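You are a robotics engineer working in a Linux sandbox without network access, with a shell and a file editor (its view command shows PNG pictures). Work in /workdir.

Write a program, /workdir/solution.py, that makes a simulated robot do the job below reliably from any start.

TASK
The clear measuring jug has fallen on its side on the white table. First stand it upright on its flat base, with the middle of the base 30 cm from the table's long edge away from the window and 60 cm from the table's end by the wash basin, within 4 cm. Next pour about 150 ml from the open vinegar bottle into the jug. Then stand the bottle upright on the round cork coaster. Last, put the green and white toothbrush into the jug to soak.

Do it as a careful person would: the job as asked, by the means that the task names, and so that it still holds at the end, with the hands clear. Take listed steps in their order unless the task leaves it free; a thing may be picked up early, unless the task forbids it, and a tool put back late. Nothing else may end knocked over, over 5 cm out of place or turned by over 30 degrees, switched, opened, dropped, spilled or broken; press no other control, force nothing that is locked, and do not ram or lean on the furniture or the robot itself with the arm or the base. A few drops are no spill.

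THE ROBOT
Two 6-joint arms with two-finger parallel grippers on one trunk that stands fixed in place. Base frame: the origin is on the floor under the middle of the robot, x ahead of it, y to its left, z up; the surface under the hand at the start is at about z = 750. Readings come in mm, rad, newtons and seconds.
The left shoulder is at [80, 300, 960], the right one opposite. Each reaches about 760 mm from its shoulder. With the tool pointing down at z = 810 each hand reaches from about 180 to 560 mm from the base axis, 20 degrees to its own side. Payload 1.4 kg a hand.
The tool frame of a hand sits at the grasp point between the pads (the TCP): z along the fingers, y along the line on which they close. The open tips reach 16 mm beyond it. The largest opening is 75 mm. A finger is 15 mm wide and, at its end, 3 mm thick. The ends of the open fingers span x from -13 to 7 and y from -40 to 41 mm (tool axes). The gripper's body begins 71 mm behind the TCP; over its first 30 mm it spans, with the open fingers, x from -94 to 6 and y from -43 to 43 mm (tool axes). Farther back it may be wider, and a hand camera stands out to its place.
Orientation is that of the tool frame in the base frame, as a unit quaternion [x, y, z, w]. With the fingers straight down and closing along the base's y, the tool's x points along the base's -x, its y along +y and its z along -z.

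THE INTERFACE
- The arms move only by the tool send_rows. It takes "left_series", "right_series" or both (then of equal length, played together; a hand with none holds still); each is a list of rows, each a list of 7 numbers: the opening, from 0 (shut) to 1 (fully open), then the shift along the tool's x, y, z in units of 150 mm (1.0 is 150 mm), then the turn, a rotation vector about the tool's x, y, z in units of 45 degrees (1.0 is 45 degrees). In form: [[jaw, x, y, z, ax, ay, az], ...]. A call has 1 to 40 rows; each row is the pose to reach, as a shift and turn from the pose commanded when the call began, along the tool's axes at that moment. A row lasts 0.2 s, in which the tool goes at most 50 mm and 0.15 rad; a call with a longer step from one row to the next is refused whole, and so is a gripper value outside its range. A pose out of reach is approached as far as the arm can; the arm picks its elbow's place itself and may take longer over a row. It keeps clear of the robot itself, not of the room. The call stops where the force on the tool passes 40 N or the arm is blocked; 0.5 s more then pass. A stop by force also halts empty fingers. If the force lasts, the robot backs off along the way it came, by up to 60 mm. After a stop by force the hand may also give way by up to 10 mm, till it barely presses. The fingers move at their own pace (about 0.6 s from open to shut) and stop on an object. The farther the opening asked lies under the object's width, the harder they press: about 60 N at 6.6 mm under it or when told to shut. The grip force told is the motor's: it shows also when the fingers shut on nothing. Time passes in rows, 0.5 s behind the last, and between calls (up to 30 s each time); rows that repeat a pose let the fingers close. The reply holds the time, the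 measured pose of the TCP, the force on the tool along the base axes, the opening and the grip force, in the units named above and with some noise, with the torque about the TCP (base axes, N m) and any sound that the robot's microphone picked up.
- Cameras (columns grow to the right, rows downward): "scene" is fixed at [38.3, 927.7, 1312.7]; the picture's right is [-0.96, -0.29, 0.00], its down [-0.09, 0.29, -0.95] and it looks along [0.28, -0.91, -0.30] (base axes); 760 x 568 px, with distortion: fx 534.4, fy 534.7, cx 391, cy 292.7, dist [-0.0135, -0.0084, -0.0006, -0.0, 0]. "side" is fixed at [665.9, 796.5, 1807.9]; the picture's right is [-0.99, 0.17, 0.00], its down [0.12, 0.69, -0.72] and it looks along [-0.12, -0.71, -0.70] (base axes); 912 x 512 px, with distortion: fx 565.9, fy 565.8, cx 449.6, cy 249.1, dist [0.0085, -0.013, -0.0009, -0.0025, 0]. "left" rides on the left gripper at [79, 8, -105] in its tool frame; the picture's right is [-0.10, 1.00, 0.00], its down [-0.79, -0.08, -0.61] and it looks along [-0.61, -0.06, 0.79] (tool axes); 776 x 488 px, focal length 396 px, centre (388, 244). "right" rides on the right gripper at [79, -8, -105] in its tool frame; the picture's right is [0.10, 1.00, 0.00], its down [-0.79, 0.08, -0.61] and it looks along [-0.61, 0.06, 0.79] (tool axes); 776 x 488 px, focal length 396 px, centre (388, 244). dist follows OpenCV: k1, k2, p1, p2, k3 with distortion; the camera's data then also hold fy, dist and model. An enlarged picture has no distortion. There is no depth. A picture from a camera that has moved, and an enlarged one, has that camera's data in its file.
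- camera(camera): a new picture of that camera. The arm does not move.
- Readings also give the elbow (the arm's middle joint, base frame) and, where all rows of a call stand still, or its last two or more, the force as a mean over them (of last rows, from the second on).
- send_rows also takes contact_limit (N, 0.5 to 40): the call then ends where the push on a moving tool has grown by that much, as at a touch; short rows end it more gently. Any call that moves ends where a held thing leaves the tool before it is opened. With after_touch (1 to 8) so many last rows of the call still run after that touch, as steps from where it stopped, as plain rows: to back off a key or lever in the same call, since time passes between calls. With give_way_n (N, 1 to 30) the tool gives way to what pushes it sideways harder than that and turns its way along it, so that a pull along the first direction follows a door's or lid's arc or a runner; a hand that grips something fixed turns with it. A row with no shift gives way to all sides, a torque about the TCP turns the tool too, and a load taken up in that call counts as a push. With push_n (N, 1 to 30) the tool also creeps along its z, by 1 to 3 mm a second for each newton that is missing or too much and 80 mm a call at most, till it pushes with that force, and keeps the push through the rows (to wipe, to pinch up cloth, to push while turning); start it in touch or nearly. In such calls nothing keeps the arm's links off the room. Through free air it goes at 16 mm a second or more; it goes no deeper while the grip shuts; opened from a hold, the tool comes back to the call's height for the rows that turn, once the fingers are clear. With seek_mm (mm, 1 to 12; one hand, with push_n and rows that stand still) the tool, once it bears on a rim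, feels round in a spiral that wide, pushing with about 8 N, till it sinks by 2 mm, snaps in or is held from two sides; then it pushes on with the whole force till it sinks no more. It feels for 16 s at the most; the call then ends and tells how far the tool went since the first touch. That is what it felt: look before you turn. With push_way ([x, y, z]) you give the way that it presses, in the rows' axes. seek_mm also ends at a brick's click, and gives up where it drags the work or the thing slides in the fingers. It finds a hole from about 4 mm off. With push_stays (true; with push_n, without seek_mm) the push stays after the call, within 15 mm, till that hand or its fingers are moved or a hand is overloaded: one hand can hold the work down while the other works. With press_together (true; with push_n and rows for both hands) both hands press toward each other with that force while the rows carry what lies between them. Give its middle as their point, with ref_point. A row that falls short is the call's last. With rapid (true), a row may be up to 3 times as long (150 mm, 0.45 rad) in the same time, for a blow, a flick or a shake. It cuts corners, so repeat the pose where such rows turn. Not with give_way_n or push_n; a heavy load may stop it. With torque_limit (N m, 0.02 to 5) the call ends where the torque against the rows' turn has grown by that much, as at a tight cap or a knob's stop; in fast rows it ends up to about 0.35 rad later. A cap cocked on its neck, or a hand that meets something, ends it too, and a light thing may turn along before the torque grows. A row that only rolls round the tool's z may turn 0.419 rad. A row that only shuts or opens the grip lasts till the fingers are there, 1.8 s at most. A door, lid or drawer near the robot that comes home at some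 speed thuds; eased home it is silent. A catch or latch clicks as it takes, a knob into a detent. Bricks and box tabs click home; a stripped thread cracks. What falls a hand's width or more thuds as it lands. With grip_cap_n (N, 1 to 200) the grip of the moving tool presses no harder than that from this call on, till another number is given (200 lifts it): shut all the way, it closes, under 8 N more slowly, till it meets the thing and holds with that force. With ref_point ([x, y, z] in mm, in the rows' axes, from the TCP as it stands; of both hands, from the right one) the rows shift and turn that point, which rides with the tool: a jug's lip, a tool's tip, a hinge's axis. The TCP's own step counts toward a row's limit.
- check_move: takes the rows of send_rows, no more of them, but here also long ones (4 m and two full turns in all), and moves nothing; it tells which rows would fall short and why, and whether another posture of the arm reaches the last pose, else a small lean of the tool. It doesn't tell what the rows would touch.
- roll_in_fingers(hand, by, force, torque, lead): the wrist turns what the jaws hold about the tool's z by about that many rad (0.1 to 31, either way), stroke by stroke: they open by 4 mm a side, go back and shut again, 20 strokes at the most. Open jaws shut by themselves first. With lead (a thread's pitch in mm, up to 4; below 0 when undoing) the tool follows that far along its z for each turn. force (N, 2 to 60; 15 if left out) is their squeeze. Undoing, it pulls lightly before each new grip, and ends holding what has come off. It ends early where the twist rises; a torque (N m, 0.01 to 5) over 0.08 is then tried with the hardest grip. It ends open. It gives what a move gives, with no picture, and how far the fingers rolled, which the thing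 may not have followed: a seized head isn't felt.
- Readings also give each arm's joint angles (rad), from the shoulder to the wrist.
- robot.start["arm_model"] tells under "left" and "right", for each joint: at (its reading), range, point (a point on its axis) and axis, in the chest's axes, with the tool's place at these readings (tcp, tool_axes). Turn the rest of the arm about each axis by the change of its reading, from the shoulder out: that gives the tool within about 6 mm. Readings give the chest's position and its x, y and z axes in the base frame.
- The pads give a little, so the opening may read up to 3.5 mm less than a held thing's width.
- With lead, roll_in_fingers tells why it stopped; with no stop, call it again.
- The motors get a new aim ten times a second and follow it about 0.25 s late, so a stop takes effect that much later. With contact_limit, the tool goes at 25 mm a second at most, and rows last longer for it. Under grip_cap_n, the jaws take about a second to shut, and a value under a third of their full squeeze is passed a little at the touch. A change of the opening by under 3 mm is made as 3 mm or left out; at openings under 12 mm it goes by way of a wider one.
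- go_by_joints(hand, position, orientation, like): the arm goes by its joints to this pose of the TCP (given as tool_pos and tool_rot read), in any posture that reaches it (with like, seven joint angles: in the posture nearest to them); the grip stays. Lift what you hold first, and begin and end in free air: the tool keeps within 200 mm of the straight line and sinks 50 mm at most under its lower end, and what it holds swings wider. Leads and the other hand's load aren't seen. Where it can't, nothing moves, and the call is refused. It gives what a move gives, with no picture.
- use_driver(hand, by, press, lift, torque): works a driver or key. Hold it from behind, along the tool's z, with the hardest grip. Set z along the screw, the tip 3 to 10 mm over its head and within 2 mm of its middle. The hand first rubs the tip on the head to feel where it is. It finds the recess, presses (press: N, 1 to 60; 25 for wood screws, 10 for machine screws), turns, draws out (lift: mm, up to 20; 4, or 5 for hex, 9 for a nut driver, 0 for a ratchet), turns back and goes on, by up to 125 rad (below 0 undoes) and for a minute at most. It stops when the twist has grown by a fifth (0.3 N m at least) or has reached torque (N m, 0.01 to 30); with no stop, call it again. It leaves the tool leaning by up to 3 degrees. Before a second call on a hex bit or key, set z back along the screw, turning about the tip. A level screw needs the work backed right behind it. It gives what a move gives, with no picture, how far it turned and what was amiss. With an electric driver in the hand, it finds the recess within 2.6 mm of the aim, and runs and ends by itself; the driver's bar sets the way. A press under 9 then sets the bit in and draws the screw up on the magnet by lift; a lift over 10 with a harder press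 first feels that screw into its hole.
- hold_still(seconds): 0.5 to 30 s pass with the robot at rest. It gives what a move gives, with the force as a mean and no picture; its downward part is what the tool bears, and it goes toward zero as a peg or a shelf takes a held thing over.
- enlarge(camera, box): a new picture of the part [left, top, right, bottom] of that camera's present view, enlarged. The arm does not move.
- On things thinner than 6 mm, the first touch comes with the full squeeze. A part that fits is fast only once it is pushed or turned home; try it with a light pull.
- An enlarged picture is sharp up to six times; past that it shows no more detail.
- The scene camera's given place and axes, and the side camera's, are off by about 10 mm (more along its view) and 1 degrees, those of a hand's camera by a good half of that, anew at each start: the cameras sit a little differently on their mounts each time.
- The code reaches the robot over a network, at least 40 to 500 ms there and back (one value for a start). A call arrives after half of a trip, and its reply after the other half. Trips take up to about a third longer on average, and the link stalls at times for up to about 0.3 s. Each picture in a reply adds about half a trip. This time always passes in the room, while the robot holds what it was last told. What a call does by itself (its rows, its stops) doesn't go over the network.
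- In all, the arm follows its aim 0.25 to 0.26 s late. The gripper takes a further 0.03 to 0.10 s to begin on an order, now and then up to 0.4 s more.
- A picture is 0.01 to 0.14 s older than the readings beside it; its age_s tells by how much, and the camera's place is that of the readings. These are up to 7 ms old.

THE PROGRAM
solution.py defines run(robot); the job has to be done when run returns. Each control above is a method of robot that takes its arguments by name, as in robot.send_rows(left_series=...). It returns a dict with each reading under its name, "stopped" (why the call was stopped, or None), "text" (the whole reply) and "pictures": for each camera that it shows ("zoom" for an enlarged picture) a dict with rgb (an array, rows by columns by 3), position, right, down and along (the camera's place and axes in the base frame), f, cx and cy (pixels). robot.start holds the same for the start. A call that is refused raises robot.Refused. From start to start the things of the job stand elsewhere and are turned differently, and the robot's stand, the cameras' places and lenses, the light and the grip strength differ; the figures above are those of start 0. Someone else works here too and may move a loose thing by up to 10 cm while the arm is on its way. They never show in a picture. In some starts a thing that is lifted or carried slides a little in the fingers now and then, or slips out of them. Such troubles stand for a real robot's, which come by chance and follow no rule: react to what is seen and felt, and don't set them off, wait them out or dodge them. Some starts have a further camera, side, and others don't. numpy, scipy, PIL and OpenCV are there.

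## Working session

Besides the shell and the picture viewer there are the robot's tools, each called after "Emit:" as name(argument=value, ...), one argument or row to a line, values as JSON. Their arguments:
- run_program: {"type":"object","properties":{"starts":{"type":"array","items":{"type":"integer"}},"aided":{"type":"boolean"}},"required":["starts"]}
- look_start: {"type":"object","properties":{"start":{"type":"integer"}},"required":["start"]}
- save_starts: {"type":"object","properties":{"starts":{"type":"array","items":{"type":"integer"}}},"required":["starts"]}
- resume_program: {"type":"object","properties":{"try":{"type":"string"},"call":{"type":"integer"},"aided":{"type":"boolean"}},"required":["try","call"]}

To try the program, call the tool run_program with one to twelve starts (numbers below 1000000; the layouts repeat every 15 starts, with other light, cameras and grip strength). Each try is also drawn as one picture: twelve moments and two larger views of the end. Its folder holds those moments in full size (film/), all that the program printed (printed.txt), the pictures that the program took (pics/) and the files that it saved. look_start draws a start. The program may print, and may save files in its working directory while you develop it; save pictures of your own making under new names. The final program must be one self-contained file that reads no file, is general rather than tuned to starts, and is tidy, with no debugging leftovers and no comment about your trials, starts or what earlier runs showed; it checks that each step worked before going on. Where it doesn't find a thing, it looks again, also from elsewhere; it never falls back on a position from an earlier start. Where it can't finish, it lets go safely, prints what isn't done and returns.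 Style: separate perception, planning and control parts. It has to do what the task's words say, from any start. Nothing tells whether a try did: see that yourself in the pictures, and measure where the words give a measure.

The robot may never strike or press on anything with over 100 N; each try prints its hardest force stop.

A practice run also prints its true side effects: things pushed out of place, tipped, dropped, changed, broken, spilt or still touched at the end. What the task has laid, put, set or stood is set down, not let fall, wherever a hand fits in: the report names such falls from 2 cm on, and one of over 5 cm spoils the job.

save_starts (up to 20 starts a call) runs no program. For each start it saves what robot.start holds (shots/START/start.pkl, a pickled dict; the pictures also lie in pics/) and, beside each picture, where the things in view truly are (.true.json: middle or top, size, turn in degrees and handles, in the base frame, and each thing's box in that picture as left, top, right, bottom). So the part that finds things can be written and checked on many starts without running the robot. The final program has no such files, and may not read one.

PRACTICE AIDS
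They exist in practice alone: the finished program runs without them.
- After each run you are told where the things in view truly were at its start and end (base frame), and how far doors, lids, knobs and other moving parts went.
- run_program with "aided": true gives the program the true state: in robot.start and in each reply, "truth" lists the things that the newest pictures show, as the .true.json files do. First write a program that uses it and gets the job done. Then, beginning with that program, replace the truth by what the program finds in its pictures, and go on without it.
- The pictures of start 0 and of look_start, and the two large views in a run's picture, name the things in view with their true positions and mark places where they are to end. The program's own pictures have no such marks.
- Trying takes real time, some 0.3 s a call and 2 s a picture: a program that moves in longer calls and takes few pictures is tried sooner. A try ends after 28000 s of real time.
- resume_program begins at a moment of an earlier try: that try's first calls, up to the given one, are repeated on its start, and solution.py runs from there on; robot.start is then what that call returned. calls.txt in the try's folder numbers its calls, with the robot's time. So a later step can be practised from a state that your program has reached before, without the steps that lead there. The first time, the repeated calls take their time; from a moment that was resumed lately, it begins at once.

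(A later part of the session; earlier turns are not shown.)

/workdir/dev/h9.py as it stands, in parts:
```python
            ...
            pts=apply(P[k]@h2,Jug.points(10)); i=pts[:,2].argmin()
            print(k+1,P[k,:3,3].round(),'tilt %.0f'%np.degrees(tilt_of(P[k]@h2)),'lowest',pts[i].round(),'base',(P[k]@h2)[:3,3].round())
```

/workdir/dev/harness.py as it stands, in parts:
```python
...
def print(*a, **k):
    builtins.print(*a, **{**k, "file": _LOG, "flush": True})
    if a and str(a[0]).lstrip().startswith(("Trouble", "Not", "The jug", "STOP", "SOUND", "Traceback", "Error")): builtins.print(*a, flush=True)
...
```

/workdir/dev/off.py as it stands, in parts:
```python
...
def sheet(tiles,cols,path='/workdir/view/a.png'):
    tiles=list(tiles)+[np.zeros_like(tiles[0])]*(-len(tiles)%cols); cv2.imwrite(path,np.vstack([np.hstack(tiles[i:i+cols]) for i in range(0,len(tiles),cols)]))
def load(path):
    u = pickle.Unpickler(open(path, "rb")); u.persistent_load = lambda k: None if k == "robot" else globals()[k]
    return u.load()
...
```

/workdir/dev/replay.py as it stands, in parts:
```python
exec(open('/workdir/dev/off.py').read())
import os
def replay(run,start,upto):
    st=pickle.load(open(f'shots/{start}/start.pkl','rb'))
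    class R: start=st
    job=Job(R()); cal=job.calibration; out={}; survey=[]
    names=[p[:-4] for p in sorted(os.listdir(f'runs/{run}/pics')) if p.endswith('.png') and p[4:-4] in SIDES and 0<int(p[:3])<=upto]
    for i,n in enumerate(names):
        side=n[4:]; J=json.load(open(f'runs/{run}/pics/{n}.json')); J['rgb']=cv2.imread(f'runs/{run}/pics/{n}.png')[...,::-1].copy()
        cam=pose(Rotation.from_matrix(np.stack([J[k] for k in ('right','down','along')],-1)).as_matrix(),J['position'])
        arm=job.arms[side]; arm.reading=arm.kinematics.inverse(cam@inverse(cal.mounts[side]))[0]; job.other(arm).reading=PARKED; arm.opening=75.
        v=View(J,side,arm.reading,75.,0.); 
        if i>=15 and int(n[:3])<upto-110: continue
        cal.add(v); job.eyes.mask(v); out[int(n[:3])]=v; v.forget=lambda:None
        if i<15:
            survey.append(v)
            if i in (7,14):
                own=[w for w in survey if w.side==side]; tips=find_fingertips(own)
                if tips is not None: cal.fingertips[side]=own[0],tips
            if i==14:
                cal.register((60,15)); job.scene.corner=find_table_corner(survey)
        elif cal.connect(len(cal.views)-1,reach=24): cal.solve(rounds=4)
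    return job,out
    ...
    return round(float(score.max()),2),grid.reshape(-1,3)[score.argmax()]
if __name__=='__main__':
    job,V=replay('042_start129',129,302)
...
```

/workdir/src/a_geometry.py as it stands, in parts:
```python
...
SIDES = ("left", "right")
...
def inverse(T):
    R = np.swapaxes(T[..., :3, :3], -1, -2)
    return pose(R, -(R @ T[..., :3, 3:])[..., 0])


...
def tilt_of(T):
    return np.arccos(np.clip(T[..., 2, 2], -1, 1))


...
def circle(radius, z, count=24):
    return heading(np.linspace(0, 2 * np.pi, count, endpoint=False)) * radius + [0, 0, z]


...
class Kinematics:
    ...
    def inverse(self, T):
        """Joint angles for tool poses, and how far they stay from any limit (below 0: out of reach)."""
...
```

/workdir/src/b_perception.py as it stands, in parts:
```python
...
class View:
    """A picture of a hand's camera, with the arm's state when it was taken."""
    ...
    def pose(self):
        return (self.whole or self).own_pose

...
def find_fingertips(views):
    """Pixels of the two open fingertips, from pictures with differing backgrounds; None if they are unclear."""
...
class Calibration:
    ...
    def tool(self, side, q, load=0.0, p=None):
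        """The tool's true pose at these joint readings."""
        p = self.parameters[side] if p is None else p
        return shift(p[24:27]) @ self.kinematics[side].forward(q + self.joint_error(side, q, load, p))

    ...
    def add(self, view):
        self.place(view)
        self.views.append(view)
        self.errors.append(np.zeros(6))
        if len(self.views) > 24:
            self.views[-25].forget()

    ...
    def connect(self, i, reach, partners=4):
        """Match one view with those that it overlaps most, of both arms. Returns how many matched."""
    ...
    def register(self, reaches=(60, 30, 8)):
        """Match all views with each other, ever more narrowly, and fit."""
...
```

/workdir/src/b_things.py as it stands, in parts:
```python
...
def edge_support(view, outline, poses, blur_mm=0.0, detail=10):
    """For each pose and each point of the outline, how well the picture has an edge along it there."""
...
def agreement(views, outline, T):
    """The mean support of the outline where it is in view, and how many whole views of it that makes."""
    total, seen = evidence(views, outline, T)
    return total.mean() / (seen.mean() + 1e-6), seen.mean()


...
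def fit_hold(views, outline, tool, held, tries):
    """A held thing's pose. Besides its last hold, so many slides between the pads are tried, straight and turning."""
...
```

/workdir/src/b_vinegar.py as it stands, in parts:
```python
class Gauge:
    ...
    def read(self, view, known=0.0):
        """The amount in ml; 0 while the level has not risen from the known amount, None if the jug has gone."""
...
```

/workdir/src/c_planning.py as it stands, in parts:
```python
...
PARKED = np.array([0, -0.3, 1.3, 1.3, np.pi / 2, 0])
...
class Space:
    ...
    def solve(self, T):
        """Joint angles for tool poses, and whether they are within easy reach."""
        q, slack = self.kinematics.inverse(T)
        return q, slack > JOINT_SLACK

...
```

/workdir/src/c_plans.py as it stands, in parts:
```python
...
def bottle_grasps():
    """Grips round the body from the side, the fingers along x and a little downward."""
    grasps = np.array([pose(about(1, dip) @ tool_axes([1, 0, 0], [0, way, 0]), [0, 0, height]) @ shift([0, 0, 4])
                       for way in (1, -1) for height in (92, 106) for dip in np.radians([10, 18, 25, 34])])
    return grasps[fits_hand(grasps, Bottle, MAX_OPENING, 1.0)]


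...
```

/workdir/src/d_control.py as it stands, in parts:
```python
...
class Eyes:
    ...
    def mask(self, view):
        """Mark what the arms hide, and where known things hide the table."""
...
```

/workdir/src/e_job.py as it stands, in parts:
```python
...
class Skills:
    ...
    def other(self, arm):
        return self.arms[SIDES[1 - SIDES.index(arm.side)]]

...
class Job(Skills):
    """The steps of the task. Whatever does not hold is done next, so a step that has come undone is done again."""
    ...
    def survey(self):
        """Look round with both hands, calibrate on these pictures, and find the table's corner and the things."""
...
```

```bash
cd /workdir; grep -n "class Bottle" -A22 src/*.py; cat dev/off.py; cat src/d_control.py
```

```text
src/a_geometry.py:141:class Bottle:
src/a_geometry.py-142-    """Frame: origin in the middle of the base, z toward the mouth."""
src/a_geometry.py-143-    HEIGHTS, RADII = [0, 130, 143, 180, 200, 233], [33, 33, 31, 18, 15, 15]
src/a_geometry.py-144-    HEIGHT, RADIUS, RING_Z, RING_RADIUS, LIP_RADIUS, LABEL = 233.0, 32.7, 214.0, 16.0, 13.0, (16.0, 123.0)
src/a_geometry.py-145-
src/a_geometry.py-146-    @classmethod
src/a_geometry.py-147-    def points(cls, step=8.0):
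src/a_geometry.py-148-        return lathe(cls.HEIGHTS, cls.RADII, step)
src/a_geometry.py-149-
src/a_geometry.py-150-
src/a_geometry.py-151-class Brush:
src/a_geometry.py-152-    """Frame: origin in the middle of its length on the line of its handle, x toward the head."""
src/a_geometry.py-153-    HALF, GREEN, AXIS_Z = 95.0, (-67.0, -3.0), 5.0
src/a_geometry.py-154-    GRIP = np.array([np.mean(GREEN), 0, 0])
src/a_geometry.py-155-    STATIONS, RADII = [-95, -70, -5, 15, 55, 68, 95], [5, 7, 6, 4, 3.5, 6, 6]
src/a_geometry.py-156-
src/a_geometry.py-157-    @classmethod
src/a_geometry.py-158-    def points(cls, step=8.0):
src/a_geometry.py-159-        return lathe([-cls.HALF, cls.HALF], [5, 5], step)[:, [2, 0, 1]]
src/a_geometry.py-160-
src/a_geometry.py-161-
src/a_geometry.py-162-class Sprayer:
src/a_geometry.py-163-    """Frame: origin in the middle of the base, the nozzle toward -x."""
import sys,json,glob,pickle,types,time; sys.path.insert(0,'/workdir/dev')
src=''.join(open(f).read() for f in sorted(glob.glob('/workdir/src/[a-e]_*.py')))
exec(compile(src,'sol','exec'),globals())
np.set_printoptions(precision=2,suppress=True,linewidth=200)
def layout(s):
    T={}
    for f in glob.glob(f'/workdir/shots/{s}/pics/*.true.json'):
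        for t in json.load(open(f))['things']: T[t['name']]=t
    return T
def true_jug(t):
    c=np.array(t['centre'],float); h=np.array(t['handles'][0],float)-c
    tilt=np.radians(t['tilt']); yaw=np.radians(t['yaw'])
    if t['tilt']<20: return pose(about(2,yaw),c-14.5*heading(yaw)-72.5*UP)
    a=heading(yaw-np.pi/2)*np.sin(tilt)+UP*np.cos(tilt); x=unit(h-a*(h@a))
    return pose(np.c_[x,np.cross(a,x),a],c-14.5*x-72.5*a)
def true_spray(t):
    b=lathe([0,130,200,235],[1,1,.35,.35],8) if 0 else None
    body=lathe([0,130,200,235],[45,45,16,16],6)*[1,.65,1]
    head=np.array(list(itertools.product(np.arange(-60,45,8),(-12,12),np.arange(200,272,8))))
    return apply(pose(about(2,np.radians(t['yaw'])),[t['centre'][0],t['centre'][1],750]),np.vstack([body+[8,0,0],head+[4,0,0]]))
def plot(x,ys,lo,hi,title='',size=(380,170),grid=10):
    im=np.full((size[1],size[0],3),255,np.uint8); X=lambda x_:(np.asarray(x_)-x[0])/(x[-1]-x[0])*(size[0]-1); Y=lambda y:(hi-np.asarray(y))/(hi-lo)*(size[1]-1)
    for g in np.arange(np.ceil(x[0]/grid)*grid,x[-1],grid): cv2.line(im,(int(X(g)),0),(int(X(g)),size[1]),(220,220,220))
    for g in (0,0.5): cv2.line(im,(0,int(Y(g))),(size[0],int(Y(g))),(220,220,220))
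    for y,c in zip(ys,[(255,0,0),(0,0,255),(0,0,0),(0,160,0)]): cv2.polylines(im,[np.int32(np.c_[X(x),Y(y)])],False,c,1,cv2.LINE_AA)
    cv2.putText(im,title,(size[0]-200,16),0,0.5,(0,0,0)); cv2.rectangle(im,(0,0),(size[0]-1,size[1]-1),0); return im
def sheet(tiles,cols,path='/workdir/view/a.png'):
    tiles=list(tiles)+[np.zeros_like(tiles[0])]*(-len(tiles)%cols); cv2.imwrite(path,np.vstack([np.hstack(tiles[i:i+cols]) for i in range(0,len(tiles),cols)]))
def load(path):
    u = pickle.Unpickler(open(path, "rb")); u.persistent_load = lambda k: None if k == "robot" else globals()[k]
    return u.load()
def draw(v,outline,T,im,col):
    _,px=edge_support(v,outline,T[None],0,14)
    for p in px[0]: cv2.circle(im,(int(round(p[0])),int(round(p[1]))),1,col,-1)
# ======================================================================================
# Control
# ======================================================================================

class Trouble(Exception):
    """A step did not go as planned."""


class Lost(Trouble):
    """A thing is not where it was taken to be."""


class Stopped(Trouble):
    """An arm was stopped on its way, and may have touched something."""


def tool_reading(reply, side):
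    return pose(Rotation.from_quat(reply[side + "_tool_rot"]).as_matrix(), reply[side + "_tool_pos"])


class Arm:
    """Moves one arm along true tool poses. The calibration turns them into what the motors must read."""
    DRAG = np.array([0.0025, 0.001, 0.001, 0.001, 0.004, 0.004])      # rad lost to friction without any torque
    FRICTION = np.array([0.1, 0.105, 0.095, 0.07, 0.07, 0.07])        # share of the torque that friction takes

    def __init__(self, robot, side, calibration):
        self.robot, self.side, self.calibration = robot, side, calibration
        self.kinematics = calibration.kinematics[side]
        self.grip, self.load = 1.0, 0.0       # the opening asked for, and the kg that the hand bears
        self.holds, self.held = None, None    # the name of the thing in the hand, and its pose in the tool frame
        self.trim = np.zeros((2, 6))          # the joints' need beyond the reckoned lead: always, and the way they go
        self.way = np.zeros(6)                # how each joint last went against its friction, from -1 to 1
        self.read(robot.start)
        self.aim = self.reading
        self.command = self.kinematics.forward(self.reading)

    def read(self, reply):
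        """The joint angles are taken from the tool's pose, which is told more finely, where the two agree."""
        self.reply, self.opening = reply, reply[self.side + "_width"]
        told = np.array(reply[self.side + "_joint angles"])[JOINTS]
        fine = self.kinematics.inverse(tool_reading(reply, self.side))[0]
        self.reading = fine if np.abs(fine - told).max() < 0.004 else told

    @property
    def pose(self):
        return self.calibration.tool(self.side, self.reading, self.load)

    @property
    def q(self):
        return self.kinematics.inverse(self.pose)[0]

    def lead(self, q, load):
        """By how much the command must lead the soft joints to bear a load, and to overcome their friction."""
        own, total = gravity_torques(self.kinematics, q, 0.0), gravity_torques(self.kinematics, q, load)
        return (own - total) / STIFFNESS, self.DRAG + self.FRICTION * np.abs(total) / STIFFNESS

    def commanded(self, q):
        return self.kinematics.forward(np.clip(q, self.kinematics.low + 0.005, self.kinematics.high - 0.005))

    def send(self, commands, **options):
        """Send commanded poses as rows. Returns why the arm stopped, or None."""
        steps = inverse(self.command) @ commands
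        rows = np.c_[np.full(len(steps), self.grip), steps[:, :3, 3] / 150, turn_of(steps) / (np.pi / 4)]
        self.read(self.robot.send_rows(**{self.side + "_series": rows.tolist()}, **options))
        self.command = commands[-1]
        stopped = self.reply["stopped"] or next((str(v) for k, v in self.reply.items() if "out of reach" in k), None)
        if not stopped or self.only_sagged(stopped):
            return None
        self.load = self.load if self.opening > 1.5 else 0.0
        self.aim, self.trim = self.reading, np.zeros((2, 6))
        self.take_command(self.commanded(self.reading + 0.85 * self.lead(self.reading, self.load)[0]))
        return stopped

    def only_sagged(self, stopped):
        """Whether a loaded arm that was taken as blocked gets to its aim after all."""
        def miss():
            return distance(*self.kinematics.forward(np.array([self.reading, self.aim])))
        print("  STOP", stopped, round(miss()))  # DEBUG
        sagged = "blocked" in stopped and self.load > 0.3 and miss() < 90
        return sagged and self.take_command(self.command) and miss() < 25

    def take_command(self, command):
        """A stop replaces the commanded pose by one that is not told: give the arm a known one again."""
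        self.command = command
        try:
            self.read(self.robot.go_by_joints(hand=self.side, position=command[:3, 3].tolist(),
                                              orientation=Rotation.from_matrix(command[:3, :3]).as_quat().tolist(),
                                              like=self.reply[self.side + "_joint angles"]))
        except self.robot.Refused:
            return False
        return True

    def drive(self, q, sag, friction, **options):
        """One call through joint readings, each led against the load and against friction."""
        way, ways = np.zeros(6), []
        for step in np.diff(np.vstack([self.reading, q]), axis=0):
            way = np.clip(way + np.clip(step / 0.002, -0.7, 0.7), -1, 1)
            ways.append(way)
        led, self.way = q + sag + self.trim[0] + np.array(ways) * np.maximum(friction + self.trim[1], 0), way
        if np.abs(sag[-1]).max() > 0.04:
            # the robot takes an arm that rests far from its command as blocked, unless it reads a force to match:
            # friction bears some of the load at the shoulder and the wrist, and the elbow keeps its strain
            strain = np.r_[way[0], np.sign(sag[-1, 1:4]) * [-0.7, 1.6, -0.3], way[4:]]
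            led, self.way = np.vstack([led, np.tile(led[-1] + (strain - way) * friction[-1], (4, 1))]), np.zeros(6)
        commands = self.commanded(led)
        first = between(self.command, commands[0], int(row_count(self.command, commands[0])) + 2)[1:-1]
        self.aim = q[-1]
        return self.send(np.concatenate([first, commands]), **options)

    def follow(self, poses, speed=1.0, loads=None, **options):
        """Go through true tool poses, starting and ending gently. Returns why the arm stopped, or None."""
        loads = np.full(len(poses), self.load) if loads is None else loads
        q = self.calibration.readings(self.side, poses, loads)
        q += np.linspace(1, 0, len(q))[:, None] * (self.reading - q[0])
        sag, friction = self.lead(q, loads)
        T = self.kinematics.forward(q + sag)
        lengths = np.maximum(row_count(T[:-1], T[1:]), np.abs(np.diff(q, axis=0)).max(1) / 0.14)
        done = np.r_[0, np.cumsum(lengths + 1e-6)]
        calls = int(done[-1] / speed / 30) + 1
        rows = np.arange(int(done[-1] / speed / calls) + 4) + 0.5
        at = np.cumsum(np.tile(np.minimum(3, np.minimum(rows, rows[::-1])), calls))
        table = np.stack([np.interp(at / at[-1] * done[-1], done, c) for c in np.c_[q, sag, friction, loads].T], -1)
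        for part in np.split(table, calls):
            self.load = part[-1, 18]
            stopped = self.drive(*np.split(part[:, :18], 3, axis=1), **options)
            if stopped:
                return stopped
        return None

    def run(self, poses, speed=1.0, loads=None):
        stopped = self.follow(poses, speed, loads)
        if stopped:
            raise Stopped(f"the {self.side} arm was stopped: {stopped}")

    def travel(self, path, speed=1.0):
        self.trim = np.zeros((2, 6))
        self.run(self.kinematics.forward(path), speed)

    def slide(self, goal, speed=0.5):
        """A straight move to a true tool pose."""
        self.run(between(self.pose, goal, 12), speed)

    def learn(self):
        """Take in by how much the last move fell short in free air: as friction, as bias and as weight."""
        shares = np.array([1 - self.way ** 2 / 2, self.way / 2])
        self.trim, self.aim = np.clip(self.trim + shares * (self.aim - self.reading), -0.06, 0.06), self.reading
        if self.load > 0.2:
            per_kg, friction = self.lead(self.reading, 1.0)
            more = (per_kg / friction ** 2) @ self.trim[0] / ((per_kg / friction ** 2) @ per_kg)
            self.load += more
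            self.trim[0] -= more * per_kg

    def move_to(self, goal, speed=0.5, within=2.5):
        """A straight move, repeated until the soft joints have brought the tool to this true pose."""
        log = []  # DEBUG
        for _ in range(4):
            self.slide(goal, speed)
            self.learn()
            miss = max(distance(self.pose, goal), 100 * np.linalg.norm(turn_of(inverse(goal) @ self.pose)))
            log.append(round(miss, 1))  # DEBUG
            if miss < within:
                break
        print("  move", *log, "load %.2f" % self.load)  # DEBUG

    def bear(self, load):
        """Take up a load, or leave it to the table, without moving."""
        self.trim = np.zeros((2, 6))
        self.run(np.repeat(self.pose[None], 8, 0), 0.2, np.linspace(self.load, load, 8))

    def rest(self):
        """Take the strain off the joints' friction, so that the arm does not creep."""
        self.aim = self.reading
        self.send(self.commanded(self.reading + self.lead(self.reading, self.load)[0])[None])

    def set_grip(self, opening, rows=4, **options):
        self.grip = float(np.clip(opening / MAX_OPENING, 0, 1))
        self.send(np.repeat(self.command[None], rows, 0), **options)

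    def wait(self, seconds):
        self.read(self.robot.hold_still(seconds=seconds))


def row_count(A, B):
    """How many rows the steps between poses take, with some room to spare."""
    return np.maximum(distance(A, B) / 40, np.linalg.norm(turn_of(inverse(A) @ B), axis=-1) / 0.12)


class Eyes:
    """Takes pictures with the hands' cameras and ties each into the calibration."""

    def __init__(self, robot, arms, calibration, scene):
        self.robot, self.arms, self.calibration, self.scene = robot, arms, calibration, scene

    def look(self, arm, tie=True):
        arm.wait(0.5)
        picture = self.robot.camera(camera=arm.side)["pictures"][arm.side]
        view = View(picture, arm.side, arm.reading, arm.opening, arm.load)
        self.calibration.add(view)
        self.mask(view)
        if tie and self.calibration.connect(len(self.calibration.views) - 1, reach=24):
            self.calibration.solve(rounds=4)
        return view

    def enlarge(self, view, points):
        """A new, sharper picture of the points, while the arm still stands where it took the view."""
        pixels, size = view.project(points), np.array(view.rgb.shape[1::-1], float)
        box = size * np.clip((np.ptp(pixels, axis=0) / size).max() * 1.25, 1 / 6, 1)
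        corner = np.clip((pixels.min(0) + pixels.max(0) - box) / 2, 0, size - box)
        reply = self.robot.enlarge(camera=view.side, box=np.r_[corner, corner + box].round().tolist())
        part = View(reply["pictures"]["zoom"], view.side, view.q, view.opening, view.load, whole=view)
        self.mask(part)
        return part

    def mask(self, view):
        """Mark what the arms hide, and where known things hide the table."""
        to_camera, margin = inverse(view.pose), 0.015 if self.calibration.fingertips else 0.06
        for piece in hand_outlines(view.opening):
            view.hide(apply(inverse(self.calibration.mount(view.side)), piece), margin)
        for arm in self.arms.values():
            hand = hand_spheres(arm.side, arm.opening)
            centres, radii = arm_spheres(arm.kinematics, hand, arm.q)
            for k in range(len(hand) + 3 if arm.side == view.side else 0, len(radii)):
                view.hide(apply(to_camera, skin(centres[k:k + 1], radii[k:k + 1])), 0.005)
            if arm.holds:
                self.scene[arm.holds] = arm.pose @ arm.held
        for cloud in self.scene.clouds():
            view.hide(apply(to_camera, cloud), 0.02, view.bare)


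def make_calibration(start):
    chest = np.array(start["chest position"])
    kinematics = {side: Kinematics(start["arm_model"][side], chest) for side in SIDES}
    mounts = {}
    for side in SIDES:
        picture = start["pictures"][side]
        axes = Rotation.from_matrix(np.stack([picture[k] for k in ("right", "down", "along")], -1)).as_matrix()
        mounts[side] = inverse(tool_reading(start, side)) @ pose(axes, picture["position"])
    return Calibration(kinematics, mounts)
```

```bash
cd /workdir; cat > dev/held_list.py <<'E'
import os,sys,glob,cv2,numpy as np,json
# own pictures right after the bottle's lift: the last non-zoom picture of the pouring hand before the first zoom
out=[]
for run in sorted(glob.glob('runs/04[0-5]_start*')):
    names=[p[:-4] for p in sorted(os.listdir(run+'/pics')) if p.endswith('.png') and int(p[:3])>0]
    z=[i for i,n in enumerate(names) if n.endswith('zoom')]
    if not z: continue
    helper=names[z[0]-1][4:]; own='left' if helper=='right' else 'right'
    lift=[n for n in names[:z[0]] if n.endswith(own)][-1]
    after=[n for n in names[z[-1]:] if n.endswith(own)][0]
    side=[n for n in names[z[-1]:] if n.endswith(helper)][0]
    out.append((run[5:],lift,names[z[0]-1],side,after))
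json.dump(out,open('dev/held_list.json','w')); print(len(out))
tiles=[]
for r,lift,w,s,after in out:
    for n in (lift,after):
        im=cv2.resize(cv2.imread(f'runs/{r}/pics/{n}.png'),(248,156),interpolation=cv2.INTER_AREA); im=cv2.convertScaleAbs(im,alpha=min(2.0,150/max(1,np.median(im))))
        cv2.putText(im,r[-3:]+' '+n,(3,14),0,0.5,(0,255,255),1); tiles.append(im)
tiles+=[tiles[0]*0]*(-len(tiles)%8)
cv2.imwrite('view/a.png',np.vstack([np.hstack(tiles[i:i+8]) for i in range(0,len(tiles),8)]))
E
python3 dev/held_list.py
```

```text
25
```

View /workdir/view/a.png

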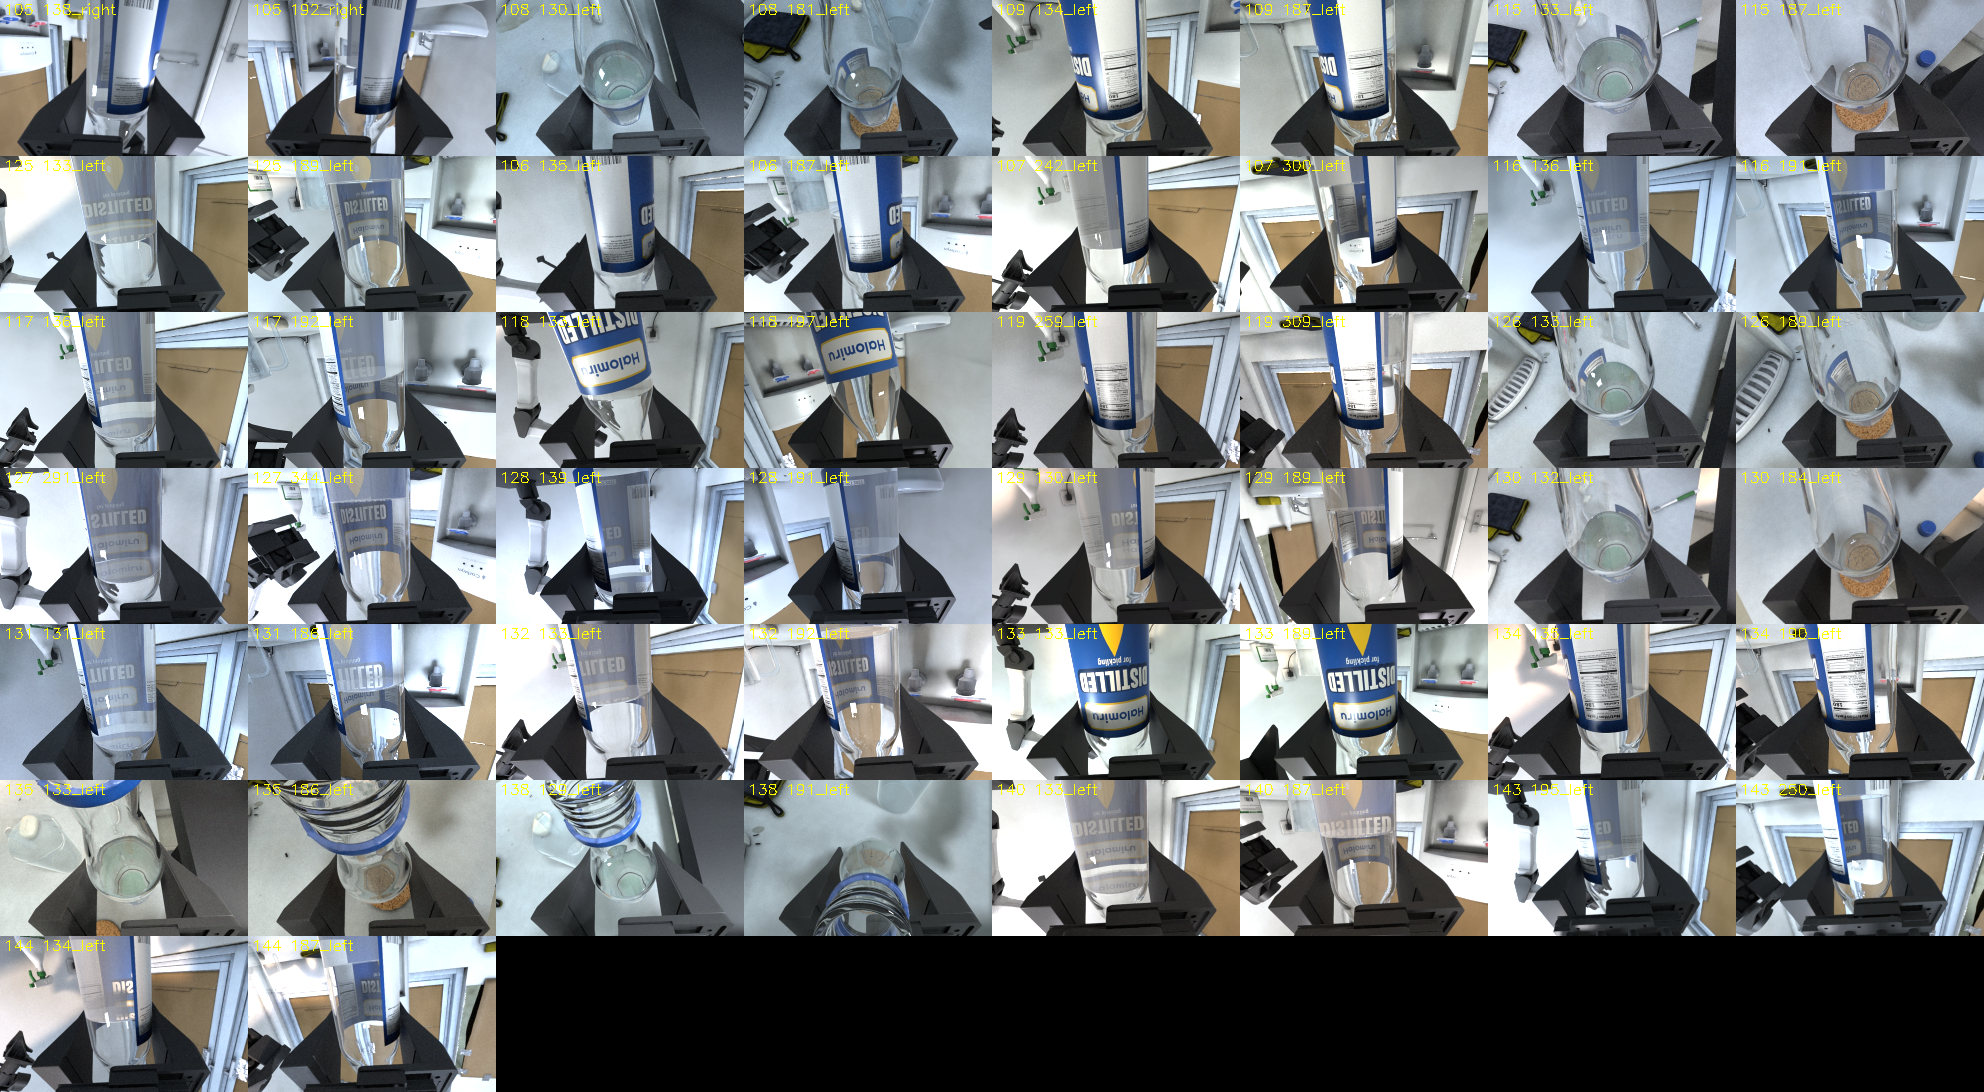

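Emit:
save_starts(
  starts=[135,118,130,133,140,143,126,108],
)

```text
shots/135: start.pkl, pics/000_scene.true.json, pics/000_right.true.json, pics/000_left.true.json, pics/000_side.true.json
shots/118: start.pkl, pics/000_scene.true.json, pics/000_right.true.json, pics/000_left.true.json, pics/000_side.true.json
shots/130: start.pkl, pics/000_scene.true.json, pics/000_right.true.json, pics/000_left.true.json, pics/000_side.true.json
shots/133: start.pkl, pics/000_scene.true.json, pics/000_right.true.json, pics/000_left.true.json, pics/000_side.true.json
shots/140: start.pkl, pics/000_scene.true.json, pics/000_right.true.json, pics/000_left.true.json, pics/000_side.true.json
shots/143: start.pkl, pics/000_scene.true.json, pics/000_right.true.json, pics/000_left.true.json, pics/000_side.true.json
shots/126: start.pkl, pics/000_scene.true.json, pics/000_right.true.json, pics/000_left.true.json, pics/000_side.true.json
shots/108: start.pkl, pics/000_scene.true.json, pics/000_right.true.json, pics/000_left.true.json, pics/000_side.true.json
```

```bash
cd /workdir; grep -n "^class View" -A112 src/b_perception.py; grep -n "def add" -A14 src/b_perception.py;  grep -n "def tool" -A14 src/b_perception.py
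```

```text
21:class View:
22-    """A picture of a hand's camera, with the arm's state when it was taken."""
23-    DERIVED = {}                              # the images made from pictures most lately
24-
25-    def __init__(self, picture, side, q, opening, load, whole=None):
26-        self.rgb = picture["rgb"]
27-        self.f, self.centre = picture["f"], np.array([picture["cx"], picture["cy"]]) - 0.5
28-        self.side, self.q, self.opening, self.load = side, q, opening, load
29-        self.whole = whole                    # the view that this one is an enlarged part of
30-        self.own_pose = self.expected = None
31-        self.mask = np.ones(self.rgb.shape[:2], np.uint8)       # not hidden by the robot
32-        self.bare = np.ones_like(self.mask)                     # not hidden by a known thing
33-        self.texture = None
34-
35-    def forget(self):
36-        self.rgb = self.mask = self.bare = None
37-
38-    @property
39-    def pose(self):
40-        return (self.whole or self).own_pose
41-
42-    @property
43-    def position(self):
44-        return self.pose[:3, 3]
45-
46-    def as_felt(self, T):
47-        """A pose seen in this view, moved by the view's own error: where the arm must aim to meet it."""
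48-        view = self.whole or self
49-        return view.expected @ inverse(view.pose) @ T
50-
51-    def local(self, points):
52-        return self.centre + self.f * points[..., :2] / np.maximum(points[..., 2:], 1.0)
53-
54-    def project(self, points):
55-        return self.local((np.asarray(points, float) - self.position) @ self.pose[:3, :3])
56-
57-    def rays(self, uv):
58-        """Directions through pixels, in the camera's axes."""
59-        xy = (np.asarray(uv, float) - self.centre) / self.f
60-        return np.concatenate([xy, np.ones(xy.shape[:-1] + (1,))], -1)
61-
62-    def sees(self, points):
63-        return lookup(self.mask, self.project(points)) > 0
64-
65-    def hide(self, points, margin, mask=None):
66-        """Take the outline of points, given in the camera's axes, out of the usable picture."""
67-        mask, points = self.mask if mask is None else mask, points[points[:, 2] > 15]
68-        if len(points) >= 3:
69-            hull = cv2.convexHull(np.clip(self.local(points), -2e4, 2e4).astype(np.int32))
70-            cv2.fillConvexPoly(mask, hull, 0)
71-            cv2.polylines(mask, [hull], True, 0, max(1, int(2 * margin * self.f)))
72-
73-    def derived(self, name, make):
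74-        image = View.DERIVED.pop((self, name), None)
75-        View.DERIVED[self, name] = image = make() if image is None else image
76-        if len(View.DERIVED) > 44:
77-            del View.DERIVED[next(iter(View.DERIVED))]
78-        return image
79-
80-    @property
81-    def grey(self):
82-        return self.derived("grey", lambda: np.log(self.rgb.astype(np.float32).mean(2) + 4))
83-
84-    def edges(self, sigma=0.0):
85-        """Strength and doubled direction of sharp edges, spread over about sigma pixels."""
86-        level = int(np.clip(np.round(2 * np.log2(max(sigma, 0.7))), -1, 9))
87-        if level >= 0:
88-            return self.derived(("edges", level), lambda: blur(self.edges(), 2 ** (level / 2)))
89-
90-        def make():
91-            fine = blur(self.grey, 0.8) - blur(self.grey, 4.0)
92-            gx, gy = cv2.Sobel(fine, cv2.CV_32F, 1, 0), cv2.Sobel(fine, cv2.CV_32F, 0, 1)
93-            xx, yy, xy = blur(gx * gx, 1.0), blur(gy * gy, 1.0), blur(gx * gy, 1.0)
94-            grain = 6 * np.median((xx + yy)[self.mask > 0]) + 1e-4
95-            return np.dstack([yy - xx, -2 * xy]) * (self.mask / (xx + yy + grain))[..., None]
96-        return self.derived("edges", make)
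97-
98-    def colour(self, name):
99-        """How surely each pixel is green, blue or cork, from 0 to 1, with the table taken as white."""
100-        def make():
101-            red, green, blue = np.moveaxis(self.tint() - (self.whole or self).white(), -1, 0)
102-            value = {"green": (green - np.maximum(red, blue) - 0.06) / 0.12,
103-                     "blue": (blue - np.maximum(red + 0.06, green) - 0.10) / 0.20,
104-                     "cork": np.minimum(red - blue - 0.33, 2 * (red - green - 0.12)) / 0.15}[name]
105-            return (np.clip(value, 0, 1) * self.mask).astype(np.float32)
106-        return self.derived(name, make)
107-
108-    def tint(self):
109-        light = np.log(blur(self.rgb.astype(np.float32), 0.8) + 10)
110-        return light - light.mean(2, keepdims=True)
111-
112-    def white(self):
113-        bright = (self.mask > 0) & (self.grey >= np.median(self.grey[self.mask > 0]))
114-        return np.median(self.tint()[bright][::7], axis=0)
115-
116-
117-def hand_outlines(opening):
118-    """Convex pieces of a hand that its camera can see, in the tool frame."""
119-    gap = opening / 2
120-    pieces = [np.array(list(itertools.product((-96, 8), (-gap - 24, gap + 24), (-90, -64))), float)]
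121-    for s in (-1, 1):
122-        tip = [(x, s * (gap + y), 14) for x in (-9, 7) for y in (0, 4)]
123-        pieces.append(np.array(tip + [(x, s * (gap + y), -66) for x in (-96, 8) for y in (0, 24)], float))
124-    return pieces
125-
126-
127-def find_fingertips(views):
128-    """Pixels of the two open fingertips, from pictures with differing backgrounds; None if they are unclear."""
129-    image = blur(np.max([v.grey - np.median(v.grey[:200]) for v in views], axis=0), 1.0)
130-    rows, columns = image.shape
131-    level = cv2.threshold(np.clip(image * 80 + 200, 0, 255).astype(np.uint8), 0, 1, cv2.THRESH_OTSU)[0]
132-    labels = cv2.connectedComponents((image * 80 + 200 < level).astype(np.uint8))[1]
133-    tips = []
248:    def add(self, view):
249-        self.place(view)
250-        self.views.append(view)
251-        self.errors.append(np.zeros(6))
252-        if len(self.views) > 24:
253-            self.views[-25].forget()
254-
255-    def texture(self, i):
256-        view = self.views[i]
257-        stale = view.texture is None or np.abs((view.texture.pose - view.pose) * [400, 400, 400, 1]).max() > 2
258-        if stale and view.rgb is not None:
259-            view.texture = TableTexture(view)
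260-        return view.texture
261-
262-    def connect(self, i, reach, partners=4):
230:    def tool(self, side, q, load=0.0, p=None):
231-        """The tool's true pose at these joint readings."""
232-        p = self.parameters[side] if p is None else p
233-        return shift(p[24:27]) @ self.kinematics[side].forward(q + self.joint_error(side, q, load, p))
234-
235-    def readings(self, side, T, load=0.0):
236-        """The joint readings at which the tool truly has these poses."""
237-        q = self.kinematics[side].inverse(shift(-self.parameters[side][24:27]) @ T)[0]
238-        return q - self.joint_error(side, q - self.parameters[side][:6], load)
239-
240-    def mount(self, side, p=None):
241-        p = self.parameters[side] if p is None else p
242-        return self.mounts[side] @ pose(turn(p[18:21]), p[21:24])
243-
244-    def place(self, view, error=np.zeros(6)):
```

```bash
cd /workdir; cat > dev/replay2.py <<'E'
exec(open('/workdir/dev/off.py').read())
import os
L={int(r[0][-3:]):r for r in json.load(open('dev/held_list.json'))}
def replay(start):
    run,lift,w,s,after=L[start]
    st=pickle.load(open(f'shots/{start}/start.pkl','rb'))
    class R: start=st
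    job=Job(R()); cal=job.calibration; out={}; survey=[]; own=lift[4:]
    names=[p[:-4] for p in sorted(os.listdir(f'runs/{run}/pics')) if p.endswith('.png') and p[4:-4] in SIDES and 0<int(p[:3])<=int(after[:3])+(30 if start==138 else 0)]
    tools={}
    for i,n in enumerate(names):
        if i>=15 and int(n[:3])<int(lift[:3])-12: continue
        side=n[4:]; J=json.load(open(f'runs/{run}/pics/{n}.json')); J['rgb']=cv2.imread(f'runs/{run}/pics/{n}.png')[...,::-1].copy()
        cam=pose(Rotation.from_matrix(np.stack([J[k] for k in ('right','down','along')],-1)).as_matrix(),J['position'])
        held=side==own and int(n[:3])>=int(lift[:3])
        arm=job.arms[side]; arm.reading=arm.kinematics.inverse(cam@inverse(cal.mounts[side]))[0]; job.other(arm).reading=PARKED; arm.opening=64. if held else 75.
        arm.load=(0.68 if n==lift else 0.55) if held else 0.
        v=View(J,side,arm.reading,arm.opening,arm.load)
        cal.add(v); job.eyes.mask(v); v.forget=lambda:None
        if i<15:
            survey.append(v)
            if i in (7,14):
                o=[x for x in survey if x.side==side]; tips=find_fingertips(o)
                if tips is not None: cal.fingertips[side]=o[0],tips
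            if i==14: cal.register((60,15))
        else:
            if not held and n!=w and cal.connect(len(cal.views)-1,reach=24): cal.solve(rounds=4)
            out[n]=v
    res={n:dict(rgb=v.rgb,mask=v.mask,pose=v.pose,f=v.f,c=v.centre,side=v.side,tool=cal.tool(v.side,v.q,v.load)) for n,v in out.items()}
    pickle.dump(res,open(f'/tmp/h{start}.pkl','wb'))
for s in sys.argv[1:]:
    t=time.time(); replay(int(s)); print(s,round(time.time()-t))
E
export OMP_NUM_THREADS=1 OPENBLAS_NUM_THREADS=1; (python3 dev/replay2.py 138 118 133 143 108 & python3 dev/replay2.py 135 130 140 126; wait)
```

```text
135 17
130 13
140 12
126 13
138 20
118 11
133 12
143 11
108 14
```

```bash
cd /workdir; cat > dev/hold_t.py <<'E'
exec(open('/workdir/dev/off.py').read())
L={int(r[0][-3:]):r for r in json.load(open('dev/held_list.json'))}
def views(start):
    D=pickle.load(open(f'/tmp/h{start}.pkl','rb')); V={}
    for n,d in D.items():
        v=View(dict(rgb=d['rgb'],f=d['f'],cx=d['c'][0]+.5,cy=d['c'][1]+.5),d['side'],None,0,0); v.mask=d['mask']; v.own_pose=d['pose']; v.tool=d['tool']; V[n]=v
    return V
def nominal(start,V):
    tool=V[L[start][1]].tool; G=bottle_grasps()
    dips=np.degrees(np.arcsin(-G[:,2,2])); dip=np.degrees(np.arcsin(-tool[2,2])); up=tool[2,0]>0
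    h=tool[2,3]-750-170
    k=np.argmin(np.abs(dips-dip)+100*((G[:,2,0]>0)!=up)+0.2*np.abs(G[:,2,3]-h)); return inverse(G[k]),(round(dip),round(h),bool(up))
def desc(held):
    g=inverse(held); return 'h %.0f off %.0f dip %.0f'%(g[2,3],np.hypot(*g[:2,3]),np.degrees(np.arcsin(-g[2,2])))
def show(v,T,txt):
    im=cv2.convertScaleAbs(v.rgb[...,::-1].copy(),alpha=min(2.0,150/max(1,np.median(v.rgb)))); _,px=edge_support(v,bottle_outline,T[None],0,14)
    for p in px[0]:
        if np.abs(p).max()<3000: cv2.circle(im,(int(round(p[0])),int(round(p[1]))),3,(0,0,255),-1)
    cv2.putText(im,txt,(5,28),0,0.9,(0,255,255),2); return cv2.resize(im,(496,312),interpolation=cv2.INTER_AREA)
if __name__=='__main__':
    tiles=[]
    for start in map(int,sys.argv[1:]):
        V=views(start); run,lift,w,s,after=L[start]; held,info=nominal(start,V); print(start,info,desc(held))
        for names in ([lift],[after],[after,s]):
            vs=[V[n] for n in names]; tool=vs[0].tool; t=time.time()
            T=fit_hold(vs,bottle_outline,tool,held,3); txt=desc(inverse(tool)@T)+' s %.2f'%agreement(vs,bottle_outline,T)[0]
            print('  ',names,txt,'tilt %.0f'%np.degrees(tilt_of(T)),'%.1fs'%(time.time()-t))
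            for v in vs: tiles.append(show(v,T,str(start)+' '+txt))
    sheet(tiles,4)
E
python3 dev/hold_t.py 138 135 118 130 133
```

```text
138 (33, 86, True) h 90 off 3 dip 34
   ['129_left'] h 134 off 10 dip 34 s 0.66 tilt 2 1.1s
   ['191_left'] h 96 off 49 dip 44 s 0.80 tilt 14 1.1s
   ['191_left', '188_right'] h 48 off 8 dip 34 s 0.34 tilt 4 2.1s
135 (33, 87, True) h 90 off 3 dip 34
   ['133_left'] h 92 off 6 dip 34 s 0.54 tilt 2 0.9s
   ['186_left'] h 132 off 9 dip 33 s 0.58 tilt 2 0.9s
   ['186_left', '184_right'] h 126 off 9 dip 33 s 0.52 tilt 2 1.9s
118 (18, 107, False) h 105 off 4 dip 18
   ['133_left'] h 130 off 9 dip 18 s 0.56 tilt 5 1.1s
   ['197_left'] h 141 off 1 dip 27 s 0.55 tilt 8 1.3s
   ['197_left', '195_right'] h 136 off 21 dip 34 s 0.35 tilt 15 2.1s
130 (34, 101, True) h 104 off 3 dip 34
   ['132_left'] h 108 off 3 dip 40 s 0.67 tilt 6 1.1s
   ['184_left'] h 112 off 3 dip 41 s 0.72 tilt 6 1.3s
   ['184_left', '182_right'] h 102 off 1 dip 34 s 0.57 tilt 2 2.4s
133 (18, 108, False) h 105 off 4 dip 18
   ['133_left'] h 103 off 4 dip 18 s 0.90 tilt 1 1.4s
   ['189_left'] h 104 off 4 dip 18 s 0.87 tilt 1 1.3s
   ['189_left', '187_right'] h 105 off 6 dip 18 s 0.45 tilt 1 2.3s
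```

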